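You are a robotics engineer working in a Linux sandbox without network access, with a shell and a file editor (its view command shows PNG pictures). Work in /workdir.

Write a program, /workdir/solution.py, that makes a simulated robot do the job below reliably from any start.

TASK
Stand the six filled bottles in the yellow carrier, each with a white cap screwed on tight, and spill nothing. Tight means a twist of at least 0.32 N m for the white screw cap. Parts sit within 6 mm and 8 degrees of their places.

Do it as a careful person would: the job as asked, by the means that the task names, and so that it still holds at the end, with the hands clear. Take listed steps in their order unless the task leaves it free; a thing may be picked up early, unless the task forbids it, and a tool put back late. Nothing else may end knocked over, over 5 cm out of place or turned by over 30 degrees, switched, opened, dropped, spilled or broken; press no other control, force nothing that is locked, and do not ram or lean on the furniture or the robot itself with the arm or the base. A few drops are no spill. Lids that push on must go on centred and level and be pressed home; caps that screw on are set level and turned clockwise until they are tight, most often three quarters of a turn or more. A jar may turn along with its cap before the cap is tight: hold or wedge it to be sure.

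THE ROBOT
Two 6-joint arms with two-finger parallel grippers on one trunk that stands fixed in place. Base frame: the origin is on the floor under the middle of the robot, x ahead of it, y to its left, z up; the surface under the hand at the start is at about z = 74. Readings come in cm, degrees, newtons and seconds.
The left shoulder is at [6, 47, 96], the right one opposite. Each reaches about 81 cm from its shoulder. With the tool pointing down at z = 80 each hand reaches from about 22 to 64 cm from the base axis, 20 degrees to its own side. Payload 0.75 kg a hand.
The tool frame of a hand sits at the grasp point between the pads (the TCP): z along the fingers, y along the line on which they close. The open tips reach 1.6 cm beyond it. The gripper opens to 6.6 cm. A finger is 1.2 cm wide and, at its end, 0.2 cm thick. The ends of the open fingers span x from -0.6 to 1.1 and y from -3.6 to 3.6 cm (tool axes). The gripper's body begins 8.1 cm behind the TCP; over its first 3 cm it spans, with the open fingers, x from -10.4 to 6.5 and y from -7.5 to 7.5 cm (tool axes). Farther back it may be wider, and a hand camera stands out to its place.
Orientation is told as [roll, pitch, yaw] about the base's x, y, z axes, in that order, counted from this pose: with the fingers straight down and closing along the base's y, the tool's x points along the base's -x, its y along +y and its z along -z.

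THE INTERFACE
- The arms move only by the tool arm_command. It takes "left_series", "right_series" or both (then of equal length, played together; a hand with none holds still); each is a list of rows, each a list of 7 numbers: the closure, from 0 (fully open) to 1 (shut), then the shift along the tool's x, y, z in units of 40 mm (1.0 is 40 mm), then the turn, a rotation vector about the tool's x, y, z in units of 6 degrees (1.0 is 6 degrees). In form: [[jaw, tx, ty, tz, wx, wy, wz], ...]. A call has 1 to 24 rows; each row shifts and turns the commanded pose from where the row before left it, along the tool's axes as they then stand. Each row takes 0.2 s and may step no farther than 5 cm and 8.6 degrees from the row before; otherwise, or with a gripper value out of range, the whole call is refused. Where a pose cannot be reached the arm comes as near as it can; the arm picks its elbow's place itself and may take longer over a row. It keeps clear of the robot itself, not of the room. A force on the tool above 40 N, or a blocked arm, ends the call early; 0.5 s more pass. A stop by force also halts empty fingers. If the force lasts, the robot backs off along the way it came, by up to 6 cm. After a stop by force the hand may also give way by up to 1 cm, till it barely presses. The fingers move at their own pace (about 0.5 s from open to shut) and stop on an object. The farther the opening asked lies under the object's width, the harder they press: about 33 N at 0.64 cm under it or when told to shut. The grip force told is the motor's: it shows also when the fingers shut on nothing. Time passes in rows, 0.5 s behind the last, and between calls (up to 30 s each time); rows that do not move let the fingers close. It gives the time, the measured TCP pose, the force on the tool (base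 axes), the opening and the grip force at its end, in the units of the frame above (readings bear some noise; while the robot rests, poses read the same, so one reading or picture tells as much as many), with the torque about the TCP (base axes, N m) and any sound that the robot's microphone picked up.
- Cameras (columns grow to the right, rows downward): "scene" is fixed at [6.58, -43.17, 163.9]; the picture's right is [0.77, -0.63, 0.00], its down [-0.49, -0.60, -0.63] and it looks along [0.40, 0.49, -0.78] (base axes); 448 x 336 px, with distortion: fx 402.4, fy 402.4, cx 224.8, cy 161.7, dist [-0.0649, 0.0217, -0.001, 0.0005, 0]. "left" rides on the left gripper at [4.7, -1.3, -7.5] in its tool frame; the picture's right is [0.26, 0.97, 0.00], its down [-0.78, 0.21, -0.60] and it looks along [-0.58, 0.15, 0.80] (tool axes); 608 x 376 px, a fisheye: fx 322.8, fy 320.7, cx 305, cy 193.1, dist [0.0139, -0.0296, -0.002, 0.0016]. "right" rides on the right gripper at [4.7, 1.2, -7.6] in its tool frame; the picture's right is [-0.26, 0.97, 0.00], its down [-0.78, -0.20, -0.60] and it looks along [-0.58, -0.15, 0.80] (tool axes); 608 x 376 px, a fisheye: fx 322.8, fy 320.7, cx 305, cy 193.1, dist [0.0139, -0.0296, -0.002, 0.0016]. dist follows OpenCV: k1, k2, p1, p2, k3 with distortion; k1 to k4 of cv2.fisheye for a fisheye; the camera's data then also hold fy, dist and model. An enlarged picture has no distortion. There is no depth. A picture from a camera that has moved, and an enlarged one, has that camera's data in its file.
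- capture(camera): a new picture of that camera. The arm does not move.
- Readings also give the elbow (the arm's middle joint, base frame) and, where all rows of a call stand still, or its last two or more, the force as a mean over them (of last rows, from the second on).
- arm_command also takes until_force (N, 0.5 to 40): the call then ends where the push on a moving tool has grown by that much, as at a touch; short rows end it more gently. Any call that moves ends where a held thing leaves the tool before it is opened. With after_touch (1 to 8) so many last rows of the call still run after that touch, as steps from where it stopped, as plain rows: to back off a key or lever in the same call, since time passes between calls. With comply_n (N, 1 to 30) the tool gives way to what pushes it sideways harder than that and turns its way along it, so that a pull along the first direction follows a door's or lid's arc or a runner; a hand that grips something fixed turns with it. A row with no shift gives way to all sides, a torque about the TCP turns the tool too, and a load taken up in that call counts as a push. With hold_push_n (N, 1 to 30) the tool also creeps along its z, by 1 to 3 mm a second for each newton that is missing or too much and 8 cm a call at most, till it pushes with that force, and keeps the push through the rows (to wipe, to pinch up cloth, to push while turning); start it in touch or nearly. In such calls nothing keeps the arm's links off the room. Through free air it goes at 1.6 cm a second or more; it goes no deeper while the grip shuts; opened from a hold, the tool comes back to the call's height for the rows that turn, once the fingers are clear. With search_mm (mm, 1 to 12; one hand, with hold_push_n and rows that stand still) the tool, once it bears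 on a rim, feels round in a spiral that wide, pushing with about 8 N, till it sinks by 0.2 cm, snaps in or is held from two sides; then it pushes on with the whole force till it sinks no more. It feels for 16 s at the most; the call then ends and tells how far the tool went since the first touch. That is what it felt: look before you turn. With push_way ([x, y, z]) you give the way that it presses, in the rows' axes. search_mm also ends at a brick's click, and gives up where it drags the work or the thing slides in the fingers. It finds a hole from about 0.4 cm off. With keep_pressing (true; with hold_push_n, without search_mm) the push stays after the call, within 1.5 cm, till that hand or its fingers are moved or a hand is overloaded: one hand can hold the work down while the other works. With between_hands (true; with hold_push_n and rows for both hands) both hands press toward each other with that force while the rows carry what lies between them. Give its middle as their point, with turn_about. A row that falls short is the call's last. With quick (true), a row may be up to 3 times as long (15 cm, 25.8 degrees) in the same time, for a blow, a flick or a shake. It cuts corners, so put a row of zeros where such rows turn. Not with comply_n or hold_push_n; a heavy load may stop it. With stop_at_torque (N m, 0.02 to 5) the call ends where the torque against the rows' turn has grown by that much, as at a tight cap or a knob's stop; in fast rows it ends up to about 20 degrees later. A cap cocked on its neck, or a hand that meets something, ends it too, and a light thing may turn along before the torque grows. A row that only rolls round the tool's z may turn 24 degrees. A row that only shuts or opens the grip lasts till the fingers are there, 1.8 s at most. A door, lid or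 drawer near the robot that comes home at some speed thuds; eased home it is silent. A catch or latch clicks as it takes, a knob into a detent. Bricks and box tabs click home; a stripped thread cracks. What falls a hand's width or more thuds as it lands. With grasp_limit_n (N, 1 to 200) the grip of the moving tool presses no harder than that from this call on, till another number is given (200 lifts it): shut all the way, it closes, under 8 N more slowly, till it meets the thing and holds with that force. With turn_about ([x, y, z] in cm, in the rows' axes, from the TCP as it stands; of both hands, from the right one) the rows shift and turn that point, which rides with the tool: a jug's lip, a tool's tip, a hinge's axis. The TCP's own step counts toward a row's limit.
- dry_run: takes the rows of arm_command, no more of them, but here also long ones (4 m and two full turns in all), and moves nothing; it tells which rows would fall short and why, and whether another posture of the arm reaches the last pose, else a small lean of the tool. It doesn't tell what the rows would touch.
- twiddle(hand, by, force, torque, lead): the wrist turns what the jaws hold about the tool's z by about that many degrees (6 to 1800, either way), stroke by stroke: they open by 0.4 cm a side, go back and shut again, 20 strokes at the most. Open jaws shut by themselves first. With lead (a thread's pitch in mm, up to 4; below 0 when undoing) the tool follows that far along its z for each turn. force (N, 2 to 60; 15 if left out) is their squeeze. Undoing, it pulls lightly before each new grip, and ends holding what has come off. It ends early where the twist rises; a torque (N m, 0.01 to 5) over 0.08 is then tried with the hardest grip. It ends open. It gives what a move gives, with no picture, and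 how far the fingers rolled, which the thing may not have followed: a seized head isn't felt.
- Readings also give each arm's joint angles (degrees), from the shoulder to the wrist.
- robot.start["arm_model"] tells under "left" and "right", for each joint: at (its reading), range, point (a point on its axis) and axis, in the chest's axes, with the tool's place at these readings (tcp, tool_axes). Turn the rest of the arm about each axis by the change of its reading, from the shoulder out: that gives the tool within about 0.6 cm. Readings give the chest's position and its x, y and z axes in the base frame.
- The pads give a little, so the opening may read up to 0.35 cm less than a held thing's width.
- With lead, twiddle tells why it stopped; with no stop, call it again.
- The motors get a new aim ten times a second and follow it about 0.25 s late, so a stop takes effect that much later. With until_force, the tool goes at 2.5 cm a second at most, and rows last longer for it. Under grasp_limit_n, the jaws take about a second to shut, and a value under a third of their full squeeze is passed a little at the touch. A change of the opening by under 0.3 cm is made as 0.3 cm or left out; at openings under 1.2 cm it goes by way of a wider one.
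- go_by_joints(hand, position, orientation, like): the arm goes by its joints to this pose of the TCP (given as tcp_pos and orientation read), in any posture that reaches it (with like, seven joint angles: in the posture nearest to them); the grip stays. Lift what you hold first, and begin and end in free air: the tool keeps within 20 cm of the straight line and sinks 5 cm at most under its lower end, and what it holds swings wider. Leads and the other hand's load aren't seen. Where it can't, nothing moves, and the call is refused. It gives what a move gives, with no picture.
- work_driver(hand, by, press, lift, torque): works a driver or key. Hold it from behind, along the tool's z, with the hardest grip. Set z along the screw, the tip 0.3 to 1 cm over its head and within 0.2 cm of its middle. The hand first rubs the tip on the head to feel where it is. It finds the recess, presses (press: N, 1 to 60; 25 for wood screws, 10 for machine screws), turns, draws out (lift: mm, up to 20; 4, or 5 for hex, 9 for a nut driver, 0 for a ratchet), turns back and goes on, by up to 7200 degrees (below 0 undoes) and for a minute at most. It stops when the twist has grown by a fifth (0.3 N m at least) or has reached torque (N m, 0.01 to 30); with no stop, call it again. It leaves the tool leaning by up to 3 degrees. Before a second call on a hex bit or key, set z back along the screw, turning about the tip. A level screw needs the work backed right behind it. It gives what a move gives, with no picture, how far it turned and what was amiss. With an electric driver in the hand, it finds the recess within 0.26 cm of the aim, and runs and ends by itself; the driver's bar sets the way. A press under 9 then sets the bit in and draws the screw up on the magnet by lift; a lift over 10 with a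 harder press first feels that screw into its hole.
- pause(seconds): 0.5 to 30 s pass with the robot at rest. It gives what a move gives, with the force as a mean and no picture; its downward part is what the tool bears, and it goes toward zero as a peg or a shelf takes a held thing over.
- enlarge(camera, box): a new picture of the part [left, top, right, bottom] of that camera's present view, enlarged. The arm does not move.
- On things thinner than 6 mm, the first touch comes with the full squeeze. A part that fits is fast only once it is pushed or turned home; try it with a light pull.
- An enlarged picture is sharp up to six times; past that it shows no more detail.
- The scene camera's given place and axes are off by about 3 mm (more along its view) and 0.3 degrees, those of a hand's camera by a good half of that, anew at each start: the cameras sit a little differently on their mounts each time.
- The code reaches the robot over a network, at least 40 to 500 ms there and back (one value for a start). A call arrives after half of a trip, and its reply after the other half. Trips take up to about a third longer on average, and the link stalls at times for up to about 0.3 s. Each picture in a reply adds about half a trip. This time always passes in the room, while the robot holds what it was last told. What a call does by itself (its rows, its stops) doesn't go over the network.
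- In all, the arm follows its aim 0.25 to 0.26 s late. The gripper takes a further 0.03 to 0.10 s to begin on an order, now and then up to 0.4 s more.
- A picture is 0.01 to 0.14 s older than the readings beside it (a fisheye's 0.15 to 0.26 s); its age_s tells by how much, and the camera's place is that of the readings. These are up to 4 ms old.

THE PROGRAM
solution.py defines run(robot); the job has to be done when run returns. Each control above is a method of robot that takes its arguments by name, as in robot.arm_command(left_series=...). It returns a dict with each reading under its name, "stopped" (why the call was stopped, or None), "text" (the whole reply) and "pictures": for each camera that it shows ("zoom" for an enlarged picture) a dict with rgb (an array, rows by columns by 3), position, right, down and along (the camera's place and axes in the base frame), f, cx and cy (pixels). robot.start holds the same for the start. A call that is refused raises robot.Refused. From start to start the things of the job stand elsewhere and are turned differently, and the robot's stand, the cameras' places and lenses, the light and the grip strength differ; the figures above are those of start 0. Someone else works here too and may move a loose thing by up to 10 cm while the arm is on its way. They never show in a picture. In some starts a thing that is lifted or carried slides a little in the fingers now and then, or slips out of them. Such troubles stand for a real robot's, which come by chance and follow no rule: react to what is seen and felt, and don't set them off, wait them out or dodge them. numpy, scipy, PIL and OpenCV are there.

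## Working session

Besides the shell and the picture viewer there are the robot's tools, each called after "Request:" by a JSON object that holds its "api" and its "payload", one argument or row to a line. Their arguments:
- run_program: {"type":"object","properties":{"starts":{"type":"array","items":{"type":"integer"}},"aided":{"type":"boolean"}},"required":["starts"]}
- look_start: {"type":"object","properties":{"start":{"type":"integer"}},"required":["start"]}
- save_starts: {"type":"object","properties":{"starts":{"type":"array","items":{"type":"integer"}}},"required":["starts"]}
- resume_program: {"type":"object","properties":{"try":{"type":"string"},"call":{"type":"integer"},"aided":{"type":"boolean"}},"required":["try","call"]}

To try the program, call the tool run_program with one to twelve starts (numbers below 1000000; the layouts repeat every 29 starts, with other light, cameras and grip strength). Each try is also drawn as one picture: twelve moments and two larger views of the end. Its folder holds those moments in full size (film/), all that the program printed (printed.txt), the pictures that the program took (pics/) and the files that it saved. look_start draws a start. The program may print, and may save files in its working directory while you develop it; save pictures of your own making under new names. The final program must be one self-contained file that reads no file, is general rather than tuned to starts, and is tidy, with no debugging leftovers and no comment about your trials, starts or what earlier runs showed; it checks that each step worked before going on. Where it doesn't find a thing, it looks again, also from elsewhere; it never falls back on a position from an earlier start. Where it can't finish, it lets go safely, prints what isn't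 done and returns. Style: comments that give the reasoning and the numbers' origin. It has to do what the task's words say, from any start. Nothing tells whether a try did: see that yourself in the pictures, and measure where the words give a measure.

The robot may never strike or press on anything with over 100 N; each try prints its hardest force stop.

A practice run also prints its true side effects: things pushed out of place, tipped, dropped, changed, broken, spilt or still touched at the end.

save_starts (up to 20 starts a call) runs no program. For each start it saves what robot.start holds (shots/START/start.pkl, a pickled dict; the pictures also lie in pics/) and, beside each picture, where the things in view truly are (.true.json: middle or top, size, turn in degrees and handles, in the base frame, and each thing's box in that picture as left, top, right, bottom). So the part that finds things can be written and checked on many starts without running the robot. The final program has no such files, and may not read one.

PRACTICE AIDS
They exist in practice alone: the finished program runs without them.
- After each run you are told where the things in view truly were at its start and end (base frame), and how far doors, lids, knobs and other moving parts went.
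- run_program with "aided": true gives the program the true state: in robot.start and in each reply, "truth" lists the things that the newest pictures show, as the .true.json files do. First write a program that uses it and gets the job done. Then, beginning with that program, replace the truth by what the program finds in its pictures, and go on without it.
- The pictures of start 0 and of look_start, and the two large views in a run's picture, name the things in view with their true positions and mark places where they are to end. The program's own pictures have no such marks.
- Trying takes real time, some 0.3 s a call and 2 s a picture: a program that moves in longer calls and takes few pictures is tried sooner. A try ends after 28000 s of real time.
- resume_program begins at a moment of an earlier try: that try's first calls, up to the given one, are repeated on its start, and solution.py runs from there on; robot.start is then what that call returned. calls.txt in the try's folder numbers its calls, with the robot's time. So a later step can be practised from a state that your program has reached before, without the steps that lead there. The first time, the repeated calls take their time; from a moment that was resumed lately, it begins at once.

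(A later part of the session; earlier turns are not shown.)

Request:
{"api": "run_program", "payload": {
  "starts": [18],
  "aided": true
}}

```text
start 18: the program ran to its end; ended at 107 s after 95 calls; force stops 0; side effects: six bottle broken; six cap is still touched; six bottle is still touched; picture: runs/007_start18/film.png
truly, at the start (base frame, cm): filled bottle middle [54.6, 18.5, 86.7], turned -90.0 degrees; filled bottle middle [52.8, 35.8, 85.7], turned 169.0 degrees; filled bottle middle [43.8, 25.2, 86.7], turned -64.0 degrees; filled bottle middle [55.6, -16.0, 86.7], turned -122.0 degrees; filled bottle middle [55.0, -25.8, 86.7], turned 69.0 degrees; filled bottle middle [45.2, -17.2, 86.7], turned 6.0 degrees; white screw cap middle [38.8, 10.2, 75.7], turned 72.0 degrees; white screw cap middle [29.2, 5.2, 75.7], turned 93.0 degrees; white screw cap middle [30.0, 27.3, 75.7], turned 93.0 degrees; white screw cap middle [30.4, -21.0, 75.7], turned -11.0 degrees; white screw cap middle [38.7, 1.7, 75.7], turned 4.0 degrees; white screw cap middle [33.6, -3.0, 75.7], turned -139.0 degrees; bottle carrier middle [49.6, 1.0, 79.6], turned -90.0 degrees; grey work board middle [44.1, 1.0, 74.5], turned -90.0 degrees; blue water sample middle [44.6, -34.5, 75.4], turned -178.0 degrees; brown sample box left front ear middle [35.9, -43.2, 74.1], turned to -0.0 degrees (shut 90.0, open 0.0)
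truly, at the end (base frame, cm): filled bottle middle [54.6, 18.5, 86.7], turned -90.0 degrees; filled bottle middle [52.8, 35.8, 85.7], turned 169.0 degrees; filled bottle middle [43.8, 25.2, 86.7], turned -64.0 degrees; filled bottle middle [55.6, -16.0, 86.7], turned -122.0 degrees; filled bottle middle [55.0, -25.8, 86.7], turned 69.0 degrees; filled bottle middle [33.1, 15.0, 86.7], turned 37.0 degrees; white screw cap middle [38.8, 10.2, 75.7], turned 72.0 degrees; white screw cap middle [29.2, 5.2, 75.7], turned 93.0 degrees; white screw cap middle [32.8, 15.3, 100.3], turned -50.0 degrees; white screw cap middle [30.4, -21.0, 75.7], turned -11.0 degrees; white screw cap middle [33.6, -3.0, 75.7], turned -139.0 degrees; grey work board middle [44.1, 1.0, 74.5], turned -90.0 degrees; bottle carrier middle [49.6, 1.0, 79.6], turned -90.0 degrees; six-pack leaflet middle [75.0, 2.1, 87.3], turned -96.0 degrees
truly, parts that move: brown sample box left front ear turns from 90 (shut) to 0 (open) degrees: -0 at the start, -0 to -0 on the way, -0 at the end; brown sample box left side turns from 90 (shut) to 0 (open) degrees: 0 at the start, 0 to 0 on the way, 0 at the end
1, 27.3, 75.7], 'yaw': 93.0, 'tilt': 0, 'foot_top_z': [75.0, 76.4]}
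   settle 0 [ 0.33  0.33 -0.78 -0.18 -0.06  0.89] [-0.2   0.31 -0.23] 0.78
   settle 1 [ 0.38  0.33 -0.09 -0.14 -0.22 -0.17] [-0.03  0.23  0.13] 0.57
   settle 2 [-0.15  0.12  0.21  0.19 -0.08 -0.21] [ 0.01 -0.03  0.18] 0.33
   settle 3 [-0.16 -0.17  0.24  0.04  0.17  0.19] [ 0.09 -0.17  0.03] 0.42
   settle 4 [-0.16 -0.18  0.24  0.02 -0.31 -0.11] [-0.04 -0.06  0.03] 0.26
up left t 91.0 p [ 30.03  27.28 106.95] z [-0. -0. -1.] y [-1. -0.  0.] q [ 38.8 -10.2  99.6   1.4  89.6 130. ] F [1.8, -1.4, 1.1] T [0.03, 0.03, -0.01] gap 3.0 33.0
   truth {'name': 'white screw cap', 'centre': [29.9, 27.1, 105.7], 'yaw': 93.0, 'tilt': 0, 'foot_top_z': [105.0, 106.4]}
   settle 0 [-0.09 -0.38  0.    0.02 -0.12 -0.22] [-0.03 -0.05 -0.27] 0.51
   settle 1 [-0.09 -0.35 -0.11  0.02 -0.04 -0.12] [-0.04 -0.04 -0.31] 0.49
   settle 2 [-0.06 -0.39 -0.07  0.02 -0.03 -0.09] [-0.01 -0.04 -0.32] 0.49
   settle 3 [-0.01 -0.33 -0.14  0.02  0.07 -0.04] [ 0.02 -0.02 -0.31] 0.4
   settle 4 [ 0.03 -0.02 -0.19 -0.17  0.22  0.01] [-0.02 -0.04 -0.11] 0.17
   settle 0 [ 0.1   0.38  0.82  0.13 -0.4   0.26] [ 0.18 -0.04  0.7 ] 0.83
   settle 1 [ 0.16  0.37  0.05  0.03 -0.12 -0.06] [0.06 0.13 0.3 ] 0.38
   settle 2 [ 0.09  0.37 -0.05  0.03 -0.02 -0.23] [0.02 0.1  0.25] 0.44
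   settle 3 [-0.07  0.06 -0.14  0.03  0.2  -0.19] [-0.03 -0.03 -0.03] 0.16
above left t 106.2 p [ 33.07  14.97 101.57] z [ 0. -0. -1.] y [0.77 0.64 0.  ] q [49.5 10.9 84.3  1.2 83.7  0.7] F [-0.1, 1.8, -0.1] T [-0.04, 0.0, 0.03] gap 3.0 33.5
   truth {'name': 'white screw cap', 'centre': [32.8, 15.3, 100.3], 'yaw': -50.0, 'tilt': 0, 'foot_top_z': [99.6, 100.9]}
clock: 60.3
left_tcp_pos: [36.44, 35.93, 116.48]
left_orientation: [-3.1, -8.4, 0.5]
left_force: [0.0, 0.3, -1.3]
left_mean force: [0.35, -0.09, 0.16]
left_torque: [-0.01, -0.02, -0.01]
left_finger_gap: 6.59
left_grasp_force: 0.1
left_joint angles: [20.0, -9.6, 0.0, 80.8, 0.0, 99.9, 20.2]
left_elbow: [6.8, 46.7, 126.61]
right_tcp_pos: [32.04, 15.24, 88.67]
right_orientation: [14.9, -78.3, 21.0]
right_force: [1.2, -1.6, 0.1]
right_mean force: [0.3, -0.94, 0.08]
right_torque: [-0.05, -0.05, 0.05]
right_finger_gap: 3.89
right_grasp_force: 28.2
right_joint angles: [78.6, 51.7, 0.0, 73.6, -111.3, 45.1, 132.1]
right_elbow: [11.4, -20.29, 109.9]
right joints allow a turn about the tool's z of: [40.0, -130.0]
chest position: [-0.01, -0.0, 96.01]
chest axes: [[1.0, 0.0, 0.0], [0.0, 1.0, 0.0], [0.0, 0.0, 1.0]]
```

```bash
cd /workdir; D=$(ls -d runs/* | tail -1); cat $D/printed.txt; tail -3 $D/calls.txt
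```

```text
[ 69.65  -7.99 123.19 -90.78  60.52 115.21] [  69.65   22.67  134.   -108.97   68.57  159.64] [  55.94   29.88  123.17 -121.11   61.79  158.86]
   settle 0 [ 0.02 -0.19 -0.08 -0.52  0.36  0.32] [-0.03 -0.18 -0.33] 0.83
   settle 1 [ 0.03 -0.22 -0.1   0.12 -0.16 -0.38] [-0.   -0.07 -0.12] 0.08
   settle 2 [-0.01 -0.22 -0.06  0.16 -0.19 -0.14] [-0.01 -0.02 -0.09] 0.21
   settle 3 [-0.03 -0.26 -0.06  0.16 -0.21 -0.15] [-0.02 -0.02 -0.11] 0.23
   settle 4 [ 0.04 -0.15 -0.13  0.06 -0.1   0.03] [-0.   -0.1  -0.11] 0.3
pre right t 17.6 p [ 36.35 -17.96  90.32] z [ 0.98  0.09 -0.18] y [-0.09  1.    0.  ] q [  69.6   22.4  134.1 -108.9   68.   159.5] F [0.1, 0.4, -2.2] T [-0.01, -0.06, -0.06] gap 6.59 0.1
   settle 0 [-0.13  1.58 -0.57 -0.4   0.23  0.14] [-0.14 -0.09  0.89] 0.83
   settle 1 [ 0.08 -0.17 -0.02  0.47  0.2   0.05] [ 0.01  0.08 -0.15] 0.54
   settle 2 [ 0.1  -0.18  0.18  0.12  0.17  0.12] [ 0.08  0.06 -0.1 ] 0.21
   settle 3 [ 0.11 -0.13  0.13 -0.36 -0.03  0.2 ] [ 0.09 -0.14 -0.08] 0.43
   settle 4 [-0.09 -0.19  0.22 -0.43 -0.14  0.25] [ 0.02 -0.01 -0.06] 0.33
at right t 24.3 p [ 45.22 -17.21  88.74] z [ 0.98  0.08 -0.17] y [-0.08  1.   -0.  ] q [  56.    30.   123.  -120.7   61.8  158.5] F [0.6, 1.1, -1.2] T [0.01, 0.01, 0.03] gap 6.59 0.1
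   truth {'name': 'filled bottle', 'centre': [45.2, -17.2, 86.7], 'yaw': 6.0, 'tilt': 0, 'foot_top_z': [75.0, 98.4]}
shut right t 26.6 p [ 45.23 -17.21  88.79] z [ 0.98  0.09 -0.17] y [-0.09  1.   -0.  ] q [  55.9   30.   123.1 -121.1   61.9  158.8] F [0.4, -0.1, -1.2] T [-0.06, -0.05, 0.01] gap 4.08 26.7
   truth {'name': 'filled bottle', 'centre': [45.2, -17.2, 86.7], 'yaw': 7.0, 'tilt': 0, 'foot_top_z': [75.0, 98.4]}
lift right t 29.3 p [ 45.14 -17.3   90.69] z [ 0.98  0.09 -0.19] y [-0.09  1.   -0.01] q [  55.9   25.9  123.7 -119.1   59.3  154.5] F [1.2, 1.5, -7.9] T [-0.03, -0.08, 0.02] gap 4.08 26.6
   truth {'name': 'filled bottle', 'centre': [45.0, -17.3, 88.6], 'yaw': 7.0, 'tilt': 1, 'foot_top_z': [76.8, 100.3]}
   settle 0 [ 0.05 -1.36 -0.08  0.25  0.03 -0.43] [-0.06 -0.1  -1.11] 1.14
   settle 1 [ 0.01 -0.13 -0.06 -0.35  0.13  0.34] [-0.03 -0.12 -0.23] 0.56
   settle 2 [ 0.07  0.34 -0.01  0.02  0.27 -0.23] [0.03 0.02 0.19] 0.5
   settle 3 [-0.09  0.28  0.   -0.13 -0.16  0.36] [-0.03  0.02  0.25] 0.29
   settle 4 [-0.08  0.34 -0.04  0.28 -0.08 -0.28] [-0.04  0.12  0.32] 0.59
lift right t 34.3 p [ 45.18 -17.09  92.04] z [ 0.98  0.09 -0.17] y [-0.09  1.    0.01] q [  56.1   24.3  123.6 -119.    59.3  154.3] F [-1.1, -1.1, -4.9] T [0.06, -0.07, -0.03] gap 4.08 26.5
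   truth {'name': 'filled bottle', 'centre': [45.1, -17.0, 89.9], 'yaw': 7.0, 'tilt': 1, 'foot_top_z': [78.2, 101.7]}
back right t 37.0 p [ 34.01 -13.79  91.25] z [ 0.98  0.09 -0.18] y [-0.09  1.   -0.  ] q [  76.1   23.9  126.8 -100.8   69.4  152.5] F [0.5, 2.2, -8.5] T [0.0, 0.03, 0.06] gap 4.08 26.6
   settle 0 [-0.1   0.31 -1.23 -0.02 -0.69 -0.62] [-0.06 -0.49 -0.34] 0.62
   settle 1 [-0.08  0.06 -0.08 -0.09  0.19  0.13] [-0.12  0.04 -0.04] 0.28
   settle 2 [-0.11 -0.11  0.36 -0.36  0.1   0.51] [-0.1   0.13  0.03] 0.16
   settle 3 [-0.08 -0.06  0.28 -0.2   0.24  0.03] [-0.1   0.14  0.03] 0.34
   settle 4 [ 0.01 -0.07  0.27  0.37 -0.07 -0.31] [0.02 0.12 0.19] 0.45
over right t 46.7 p [33.04 14.92 91.63] z [ 0.81  0.56 -0.18] y [-0.57  0.82 -0.01] q [  78.6   48.3   74.4 -108.4   43.8  127.6] F [0.5, -0.5, -5.6] T [-0.02, 0.0, 0.04] gap 4.08 26.0
   truth {'name': 'filled bottle', 'centre': [33.0, 14.9, 89.5], 'yaw': 37.0, 'tilt': 0, 'foot_top_z': [77.8, 101.3]}
down right t 49.4 p [33.1  14.8  88.95] z [ 0.81  0.56 -0.18] y [-0.57  0.82 -0.  ] q [  78.5   51.3   74.3 -110.7   44.7  131.3] F [-0.9, -2.8, -3.9] T [-0.04, 0.09, 0.05] gap 4.08 26.0
   truth {'name': 'filled bottle', 'centre': [33.0, 14.8, 86.9], 'yaw': 37.0, 'tilt': 0, 'foot_top_z': [75.2, 98.6]}
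down right t 51.2 p [33.16 14.94 88.72] z [ 0.81  0.56 -0.17] y [-0.57  0.82 -0.  ] q [  78.5   52.1   73.7 -111.6   45.2  132.1] F [-1.1, -3.5, -1.0] T [-0.08, 0.1, 0.02] gap 4.08 26.2
   truth {'name': 'filled bottle', 'centre': [33.1, 14.9, 86.7], 'yaw': 37.0, 'tilt': 0, 'foot_top_z': [75.0, 98.4]}
open right t 52.6 p [33.18 15.07 88.94] z [ 0.81  0.56 -0.16] y [-0.57  0.82 -0.  ] q [  78.5   52.1   73.5 -111.9   45.2  132.1] F [-0.8, -1.8, -0.5] T [-0.05, 0.04, 0.01] gap 6.56 0.1
   truth {'name': 'filled bottle', 'centre': [33.1, 14.9, 86.7], 'yaw': 37.0, 'tilt': 0, 'foot_top_z': [75.0, 98.4]}
   settle 0 [ 0.11 -0.6  -0.05  0.11 -0.31 -0.21] [ 0.15 -0.19 -0.63] 0.52
   settle 1 [ 0.04 -0.66  0.08 -0.65  0.14  0.62] [ 0.05 -0.15 -0.86] 1.09
   settle 2 [ 0.03 -0.38 -0.44  0.39  0.27 -0.69] [-0.09 -0.11 -0.72] 0.63
   settle 3 [-0.01 -0.02 -0.25  0.05  0.12  0.31] [-0.05 -0.06 -0.21] 0.59
   settle 4 [ 0.02  0.06 -0.18  0.1   0.17 -0.14] [-0.03 -0.02 -0.07] 0.2
shut right t 60.3 p [33.1 15.  89.2] z [ 0.81  0.56 -0.16] y [-0.57  0.82  0.01] q [  78.6   51.7   73.6 -111.3   45.1  132.1] F [1.2, -1.6, 0.1] T [-0.05, -0.05, 0.05] gap 3.89 28.2
   truth {'name': 'filled bottle', 'centre': [33.1, 15.0, 86.7], 'yaw': 37.0, 'tilt': 0, 'foot_top_z': [75.0, 98.4]}
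[ 38.93 -10.14 103.28   1.22  85.85 130.09] [ 38.93  18.18 130.48   1.22  30.33 130.09]
   settle 0 [-0.14  0.14  0.06 -0.   -0.48 -0.39] [-0.12  0.    0.09] 0.39
   settle 1 [ 0.15 -0.32  0.01 -0.16  0.21  0.63] [ 0.03  0.03 -0.17] 0.38
   settle 2 [ 0.14 -0.34  0.01 -0.04  0.18 -0.08] [ 0.03  0.06 -0.18] 0.29
   settle 3 [ 0.08 -0.28 -0.02 -0.02  0.01  0.05] [-0.03  0.08 -0.16] 0.3
   settle 4 [-0.14  0.01 -0.12  0.06  0.03 -0.14] [-0.09  0.   -0.04] 0.1
overcap left t 71.5 p [29.92 27.27 83.03] z [ 0. -0. -1.] y [-1. -0. -0.] q [ 39.1   7.8 129.    1.1  42.1 130.4] F [-0.3, 0.5, -1.4] T [-0.07, -0.06, 0.02] gap 6.59 0.0
   settle 0 [-0.3   1.49  0.36  0.19 -0.27 -0.4 ] [ 0.44 -0.53  0.91] 1.58
   settle 1 [-0.16 -0.25  0.13  0.06  0.27 -0.01] [ 0.04 -0.13 -0.1 ] 0.25
   settle 2 [-0.07 -0.36  0.07  0.04 -0.34  0.1 ] [-0.16  0.09 -0.17] 0.66
   settle 3 [-0.   -0.27 -0.03  0.22  0.25  0.21] [-0.    0.05 -0.16] 0.42
   settle 4 [ 0.06 -0.05 -0.08  0.1   0.14 -0.52] [ 0.01  0.06 -0.05] 0.5
atcap left t 79.9 p [29.98 27.35 76.95] z [-0. -0. -1.] y [-1.  0.  0.] q [ 38.8  18.3 130.6   1.6  30.1 129.4] F [0.8, -0.2, -2.1] T [-0.01, 0.01, 0.0] gap 4.59 0.0
shut left t 82.0 p [30.03 27.4  76.94] z [-0.  0. -1.] y [-1.  0.  0.] q [ 38.7  18.2 130.5   1.4  30.2 129.5] F [0.2, -0.4, -0.3] T [-0.01, 0.04, 0.01] gap 3.0 33.1
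   truth {'name': 'white screw cap', 'centre': [30.1, 27.3, 75.7], 'yaw': 93.0, 'tilt': 0, 'foot_top_z': [75.0, 76.4]}
   settle 0 [ 0.33  0.33 -0.78 -0.18 -0.06  0.89] [-0.2   0.31 -0.23] 0.78
   settle 1 [ 0.38  0.33 -0.09 -0.14 -0.22 -0.17] [-0.03  0.23  0.13] 0.57
   settle 2 [-0.15  0.12  0.21  0.19 -0.08 -0.21] [ 0.01 -0.03  0.18] 0.33
   settle 3 [-0.16 -0.17  0.24  0.04  0.17  0.19] [ 0.09 -0.17  0.03] 0.42
   settle 4 [-0.16 -0.18  0.24  0.02 -0.31 -0.11] [-0.04 -0.06  0.03] 0.26
up left t 91.0 p [ 30.03  27.28 106.95] z [-0. -0. -1.] y [-1. -0.  0.] q [ 38.8 -10.2  99.6   1.4  89.6 130. ] F [1.8, -1.4, 1.1] T [0.03, 0.03, -0.01] gap 3.0 33.0
   truth {'name': 'white screw cap', 'centre': [29.9, 27.1, 105.7], 'yaw': 93.0, 'tilt': 0, 'foot_top_z': [105.0, 106.4]}
   settle 0 [-0.09 -0.38  0.    0.02 -0.12 -0.22] [-0.03 -0.05 -0.27] 0.51
   settle 1 [-0.09 -0.35 -0.11  0.02 -0.04 -0.12] [-0.04 -0.04 -0.31] 0.49
   settle 2 [-0.06 -0.39 -0.07  0.02 -0.03 -0.09] [-0.01 -0.04 -0.32] 0.49
   settle 3 [-0.01 -0.33 -0.14  0.02  0.07 -0.04] [ 0.02 -0.02 -0.31] 0.4
   settle 4 [ 0.03 -0.02 -0.19 -0.17  0.22  0.01] [-0.02 -0.04 -0.11] 0.17
   settle 0 [ 0.1   0.38  0.82  0.13 -0.4   0.26] [ 0.18 -0.04  0.7 ] 0.83
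   settle 1 [ 0.16  0.37  0.05  0.03 -0.12 -0.06] [0.06 0.13 0.3 ] 0.38
   settle 2 [ 0.09  0.37 -0.05  0.03 -0.02 -0.23] [0.02 0.1  0.25] 0.44
   settle 3 [-0.07  0.06 -0.14  0.03  0.2  -0.19] [-0.03 -0.03 -0.03] 0.16
above left t 106.2 p [ 33.07  14.97 101.57] z [ 0. -0. -1.] y [0.77 0.64 0.  ] q [49.5 10.9 84.3  1.2 83.7  0.7] F [-0.1, 1.8, -0.1] T [-0.04, 0.0, 0.03] gap 3.0 33.5
   truth {'name': 'white screw cap', 'centre': [32.8, 15.3, 100.3], 'yaw': -50.0, 'tilt': 0, 'foot_top_z': [99.6, 100.9]}
clock: 60.3
left_tcp_pos: [36.44, 35.93, 116.48]
left_orientation: [-3.1, -8.4, 0.5]
left_force: [0.0, 0.3, -1.3]
left_mean force: [0.35, -0.09, 0.16]
left_torque: [-0.01, -0.02, -0.01]
left_finger_gap: 6.59
left_grasp_force: 0.1
left_joint angles: [20.0, -9.6, 0.0, 80.8, 0.0, 99.9, 20.2]
left_elbow: [6.8, 46.7, 126.61]
right_tcp_pos: [32.04, 15.24, 88.67]
right_orientation: [14.9, -78.3, 21.0]
right_force: [1.2, -1.6, 0.1]
right_mean force: [0.3, -0.94, 0.08]
right_torque: [-0.05, -0.05, 0.05]
right_finger_gap: 3.89
right_grasp_force: 28.2
right_joint angles: [78.6, 51.7, 0.0, 73.6, -111.3, 45.1, 132.1]
right_elbow: [11.4, -20.29, 109.9]
right joints allow a turn about the tool's z of: [40.0, -130.0]
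chest position: [-0.01, -0.0, 96.01]
chest axes: [[1.0, 0.0, 0.0], [0.0, 1.0, 0.0], [0.0, 0.0, 1.0]]
93 106.4 s capture
94 106.7 s enlarge
95 107.0 s capture
```

```bash
cd /workdir && ls -la . dev runs && cat dev/core1.py && cat dev/x3.py
```

```text
.:
total 40
drwxr-xr-x  7 agent agent 4096 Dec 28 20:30 .
drwxr-xr-x 22 root  root  4096 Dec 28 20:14 ..
drwxr-xr-x  2 agent agent 4096 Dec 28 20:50 dev
drwxr-xr-x  2 agent agent 4096 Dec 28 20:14 pics
drwxr-xr-x  9 agent agent 4096 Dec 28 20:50 runs
drwxr-xr-x 30 agent agent 4096 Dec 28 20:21 shots
-rw-r--r--  1 agent agent 9377 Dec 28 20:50 solution.py
drwxr-xr-x  3 agent agent 4096 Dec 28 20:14 start0

dev:
total 12720
drwxr-xr-x 2 agent agent    4096 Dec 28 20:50 .
drwxr-xr-x 7 agent agent    4096 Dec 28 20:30 ..
-rw-r--r-- 1 agent agent 2678756 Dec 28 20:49 a.png
-rw-r--r-- 1 agent agent 3460485 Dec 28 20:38 b.png
-rw-r--r-- 1 agent agent     825 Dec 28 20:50 cal0.py
-rw-r--r-- 1 agent agent     762 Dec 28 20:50 cals.py
-rw-r--r-- 1 agent agent    3965 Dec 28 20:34 core0.py
-rw-r--r-- 1 agent agent    6142 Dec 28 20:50 core1.py
-rw-r--r-- 1 agent agent     970 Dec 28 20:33 e0.py
-rw-r--r-- 1 agent agent    4063 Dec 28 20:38 e1.py
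-rw-r--r-- 1 agent agent     970 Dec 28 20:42 e2.py
-rw-r--r-- 1 agent agent    2383 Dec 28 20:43 e3.py
-rw-r--r-- 1 agent agent    1747 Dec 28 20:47 e4.py
-rw-r--r-- 1 agent agent    1033 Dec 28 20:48 e5.py
-rw-r--r-- 1 agent agent     987 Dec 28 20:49 e6.py
-rw-r--r-- 1 agent agent    1394 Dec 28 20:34 gen1.py
-rw-r--r-- 1 agent agent     868 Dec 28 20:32 k0.py
-rw-r--r-- 1 agent agent    1368 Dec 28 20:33 lib0.py
-rw-r--r-- 1 agent agent 2911380 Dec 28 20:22 m0.png
-rw-r--r-- 1 agent agent 2790556 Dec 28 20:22 m1.png
-rw-r--r-- 1 agent agent  977647 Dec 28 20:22 m2.png
-rw-r--r-- 1 agent agent    1489 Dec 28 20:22 mont.py
-rw-r--r-- 1 agent agent   29051 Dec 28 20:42 true0.pkl
-rw-r--r-- 1 agent agent   15141 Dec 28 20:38 true15.pkl
-rw-r--r-- 1 agent agent   29051 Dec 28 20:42 true18.pkl
-rw-r--r-- 1 agent agent   29051 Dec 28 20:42 true19.pkl
-rw-r--r-- 1 agent agent    1066 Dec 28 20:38 x1.py
-rw-r--r-- 1 agent agent    1033 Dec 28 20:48 x2.py
-rw-r--r-- 1 agent agent    2473 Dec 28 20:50 x3.py

runs:
total 36
drwxr-xr-x 9 agent agent 4096 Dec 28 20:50 .
drwxr-xr-x 7 agent agent 4096 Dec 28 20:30 ..
drwxr-xr-x 4 agent agent 4096 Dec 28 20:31 003_start15
drwxr-xr-x 4 agent agent 4096 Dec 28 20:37 004_start15
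drwxr-xr-x 4 agent agent 4096 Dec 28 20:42 005_start0
drwxr-xr-x 4 agent agent 4096 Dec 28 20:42 005_start18
drwxr-xr-x 4 agent agent 4096 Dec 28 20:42 005_start19
drwxr-xr-x 4 agent agent 4096 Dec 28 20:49 006_start15
drwxr-xr-x 4 agent agent 4096 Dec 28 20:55 007_start18
import numpy as np, cv2, pickle
from scipy.spatial.transform import Rotation
from scipy.optimize import least_squares
np.set_printoptions(precision=2,suppress=True,linewidth=190)
X,Y,Z=np.eye(3)
DOWN=np.diag([-1.,1,-1])
LOW=np.array([-175,-104,2,-175,-105,-175.]);HIGH=np.array([175,70,178,175,126,175.])
UPPER=np.array([5.955,0,30.]);FOREARM=30.;HAND=19.97
def turn(axis,deg):
    a=np.radians(deg); m=np.zeros(np.shape(a)+(3,3)); i,j=(axis+1)%3,(axis+2)%3
    m[...,axis,axis]=1; m[...,i,i]=m[...,j,j]=np.cos(a); m[...,j,i]=np.sin(a); m[...,i,j]=-np.sin(a)
    return m
def rotvec(w): return Rotation.from_rotvec(w,degrees=True).as_matrix()
def angle_of(R): return Rotation.from_matrix(R).as_rotvec(degrees=True)
def from_rpy(o): return Rotation.from_euler('xyz',o,degrees=True).as_matrix()@DOWN
def to_rpy(R): return Rotation.from_matrix(R@DOWN).as_euler('xyz',degrees=True)
def tool_axes(az,dip=90.,roll=0.): return turn(2,az)@turn(1,90.+np.asarray(dip))@turn(2,roll)
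def unit(v): return v/np.linalg.norm(v,axis=-1,keepdims=True)
class Arm:
    def __init__(s,robot,name,cal):
        s.rb=robot; s.name=name; s.sign=1 if name=='right' else -1; s.shoulder=np.array([6,-47.*s.sign,96]); s.cal=np.array(cal,float); s.jaw=0.
        s.r=robot.start; s.u=s.q; s.cmd=s.read(); s.way=np.zeros(6)
    def chain(s,q,cal=None):
        cal=s.cal if cal is None else cal
        q=np.asarray(q,float)+cal[:6]; S=s.shoulder+cal[6:9]
        R=turn(2,s.sign*q[...,0])@turn(1,q[...,1]); E=S+R@UPPER; R=R@turn(1,q[...,2]); W=E+R[...,2]*FOREARM
        R=R@turn(2,s.sign*q[...,3])@turn(1,q[...,4])@turn(2,s.sign*q[...,5])
        return W+R[...,2]*HAND,R,E,W
    def nominal(s,q): return s.chain(q,s.cal*0)[:2]
    def solve(s,p,R,bend=1,cal=None):
        cal=s.cal if cal is None else cal
        W=np.asarray(p)-R[...,2]*HAND-s.shoulder-cal[6:9]
        a=np.degrees(np.arctan2(W[...,1],W[...,0])); r=np.hypot(W[...,0],W[...,1]); L=np.linalg.norm(UPPER); off=np.degrees(np.arctan2(UPPER[0],UPPER[2]))
        with np.errstate(invalid='ignore'): b=np.arccos((r*r+W[...,2]**2-L*L-FOREARM**2)/(2*FOREARM*L))
        q2=np.degrees(np.arctan2(r,W[...,2])-np.arctan2(FOREARM*np.sin(b),L+FOREARM*np.cos(b)))-off; q3=np.degrees(b)+off
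        M=np.swapaxes(turn(2,a)@turn(1,q2+q3),-1,-2)@R
        q4=np.degrees(np.arctan2(bend*M[...,1,2],bend*M[...,0,2])); q5=bend*np.degrees(np.arccos(np.clip(M[...,2,2],-1,1))); q6=np.degrees(np.arctan2(bend*M[...,2,1],-bend*M[...,2,0]))
        return np.stack([s.sign*a,q2,q3,s.sign*q4,q5,s.sign*q6],-1)-cal[:6]
    @property
    def q(s): return np.delete(np.array(s.r[s.name+'_joint angles']),2)
    @property
    def gap(s): return s.r[s.name+'_finger_gap']
    def read(s): return np.array(s.r[s.name+'_tcp_pos']),from_rpy(s.r[s.name+'_orientation'])
    def true(s,p,R,q):
        pn,Rn=s.nominal(q); pt,Rt=s.chain(q)[:2]; D=Rt@Rn.T
        return pt+D@(p-pn),D@R
    def pose(s): return s.true(*s.read(),s.q)
    def fineq(s):
        q=s.q; f=s.solve(*s.read(),np.sign(q[4]),s.cal*0)
        return f if np.abs(f-q).max()<.5 else q
    def sync(s,q):
        p,R=s.nominal(q)
        s.r=s.rb.go_by_joints(hand=s.name,position=p.tolist(),orientation=to_rpy(R).tolist(),like=np.insert(q,2,0).tolist()); s.way=np.sign(q-s.u); s.u=np.array(q); s.cmd=(p,R)
    def play(s,qs,**kw):
        rows=[]
        for q in qs:
            p,R=s.nominal(q); p0,R0=s.cmd
            rows.append([s.jaw]+(R0.T@(p-p0)/4).tolist()+(angle_of(R0.T@R)/6).tolist()); s.cmd=(p,R)
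            s.way=np.where(np.abs(q-s.u)>1e-3,np.sign(q-s.u),s.way); s.u=np.array(q)
        for i in range(0,len(rows),24):
            s.r=s.rb.arm_command(**{s.name+'_series':rows[i:i+24]},**kw)
            if s.r['stopped']: print('STOP',s.r['stopped']); s.lost(); return False
        return True
    def lost(s): s.u=s.fineq(); s.cmd=s.nominal(s.u)
    def raw(s,rows,**kw):
        s.r=s.rb.arm_command(**{s.name+'_series':rows},**kw); s.lost(); return s.r
    def qline(s,q,hold=0):
        q=np.array(q,float); n=1
        while True:
            t=np.arange(0,n+1)/n; Q=s.u+(q-s.u)*t[:,None]; P,R=s.nominal(Q)
            if np.linalg.norm(np.diff(P,axis=0),axis=1).max()<3.5 and np.linalg.norm(angle_of(np.swapaxes(R[:-1],1,2)@R[1:]),axis=1).max()<8 and np.abs(q-s.u).max()/n<10: break
            n+=1
        return s.play(list(Q[1:])+[q]*hold)
    def line(s,p,R=None,step=2.,hold=0,keep=False,**kw):
        bend=np.sign(s.u[4]); p=np.array(p,float)
        q0=s.aim if keep else s.u
        p0,R0=s.chain(q0)[:2]; R=R0 if R is None else R; w=angle_of(R0.T@R)
        n=int(max(1,np.ceil(np.linalg.norm(p-p0)/step),np.ceil(np.linalg.norm(w)/(3*step)))); t=np.r_[np.arange(1,n+1)/n,[1]*hold][:,None]
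        Q=s.solve(p0+(p-p0)*t,R0@rotvec(w*t),bend); assert np.isfinite(Q).all() and (Q>LOW).all() and (Q<HIGH).all(),Q
        off=s.u-q0; s.aim=Q[-1]
        return s.play(Q+off,**kw)
    def settle(s,tol=.07,n=5,verbose=True):
        band=np.array([.0,.45,.25,.1,.1,.2]); moved=s.way.copy()
        for i in range(n):
            q=s.fineq(); e=s.aim-q; pa,Ra=s.chain(s.aim)[:2]; p,R=s.pose()
            if verbose: print('   settle',i,e,p-pa,np.linalg.norm(angle_of(R@Ra.T)).round(2))
            if np.linalg.norm(p-pa)<tol and np.linalg.norm(angle_of(R@Ra.T))<.35: break
            act=np.abs(e)>np.array([.04,.04,.06,.12,.12,.2])
            d=np.where(act,e+np.where(np.sign(e)!=s.way,1.3*band*np.sign(e),0),0)
            s.play([s.u+d])
    def grip(s,jaw,**kw):
        s.jaw=jaw; s.play([s.u],**kw)
    def rep(s,tag=''):
        p,R=s.pose(); print(tag,s.name,'t',s.r['clock'],'p',p,'z',R[:,2].round(3),'y',R[:,1].round(3),'q',s.q,'F',s.r[s.name+'_force'],'T',s.r[s.name+'_torque'],'gap',s.gap,s.r[s.name+'_grasp_force'])
def truth(robot,name,near):
    r=robot.capture(camera='scene')
    T=[t for t in r['truth'] if t['name']==name] if isinstance(r['truth'],list) else [t for t in r['truth']['things'] if t['name']==name]
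    if not T: print('   truth none'); return None
    t=min(T,key=lambda t:np.linalg.norm(np.array(t['centre'])-near)); print('   truth',{k:v for k,v in t.items() if k not in('box','size')}); return t
def run(robot):
    L,R=Arm(robot,'left',CAL[18,'left']),Arm(robot,'right',CAL[18,'right'])
    for A in (L,R): A.line(A.pose()[0]*[1,1,0]+[0,0,110]); A.sync(A.u)
    L.qline([20,-10,80,0,100,20])
    b=np.array([45.2,-17.2,75]); Rg=tool_axes(5,10); g=b+[0,0,13.8]
    pre=g-Rg[:,2]*9
    q=R.solve(pre+[0,0,20],Rg); print(q,R.solve(pre,Rg),R.solve(g,Rg))
    R.qline(q); R.line(pre,Rg); R.settle(); R.rep('pre')
    robot.capture(camera='right')
    R.line(g,keep=True,step=1); R.settle(); R.rep('at'); truth(robot,'filled bottle',g)
    robot.capture(camera='right')
    R.grip(1); R.rep('shut'); truth(robot,'filled bottle',g)
    robot.capture(camera='right')
    R.line(g+[0,0,3],keep=True,step=.7,hold=2); R.rep('lift'); truth(robot,'filled bottle',g)
    R.settle(); R.rep('lift'); truth(robot,'filled bottle',g)
    R.line([34,-14,91.8],keep=True,step=1.5); R.rep('back')
    s=np.array([33,15,75.]); Rs=tool_axes(35,10)
    R.line(s+[0,0,16.8],Rs,keep=True,step=1.5,hold=2); R.settle(); R.rep('over'); truth(robot,'filled bottle',s+[0,0,14])
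    R.line(s+[0,0,13.8],Rs,keep=True,step=.5,hold=2); R.rep('down'); truth(robot,'filled bottle',s+[0,0,14])
    R.line(s+[0,0,13.0],Rs,keep=True,step=.5,hold=2); R.rep('down'); truth(robot,'filled bottle',s+[0,0,14])
    R.grip(0); R.rep('open'); truth(robot,'filled bottle',s+[0,0,14])
    R.line(s+[0,0,13.8],Rs,hold=1); R.settle(); R.grip(1); R.rep('shut'); t=truth(robot,'filled bottle',s+[0,0,14])
    c=np.array([30,27.3,75]); Rc=tool_axes(0)
    for yaw in (90,):
        Rc=tool_axes(yaw); print(L.solve(c+[0,0,30],Rc),L.solve(c+[0,0,2],Rc))
    Rc=tool_axes(90)
    L.qline(L.solve(c+[0,0,32],Rc)); L.line(c+[0,0,8],Rc); L.settle(); robot.capture(camera='left'); L.rep('overcap')
    L.grip(.3)
    L.line(c+[0,0,1.85],keep=True,step=1); L.settle(); L.rep('atcap'); robot.capture(camera='left')
    L.grip(1); L.rep('shut'); truth(robot,'white screw cap',c)
    L.line(c+[0,0,32],keep=True,step=2); L.settle(); L.rep('up'); truth(robot,'white screw cap',c+[0,0,30]); robot.capture(camera='left')
    m=np.array(t['centre'])+[0,0,11.7]; Rm=tool_axes(-50)
    L.qline(L.solve(m+[0,0,7],Rm)); L.line(m+[0,0,6],Rm); L.settle(); robot.capture(camera='left'); robot.enlarge(camera='left',box=[180,0,430,250])
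    L.line(m+[0,0,3.2],Rm,keep=True,step=1); L.settle(); L.rep('above'); robot.capture(camera='left'); robot.enlarge(camera='left',box=[180,0,430,250]); truth(robot,'white screw cap',m)
    print(R.r['text'])
```

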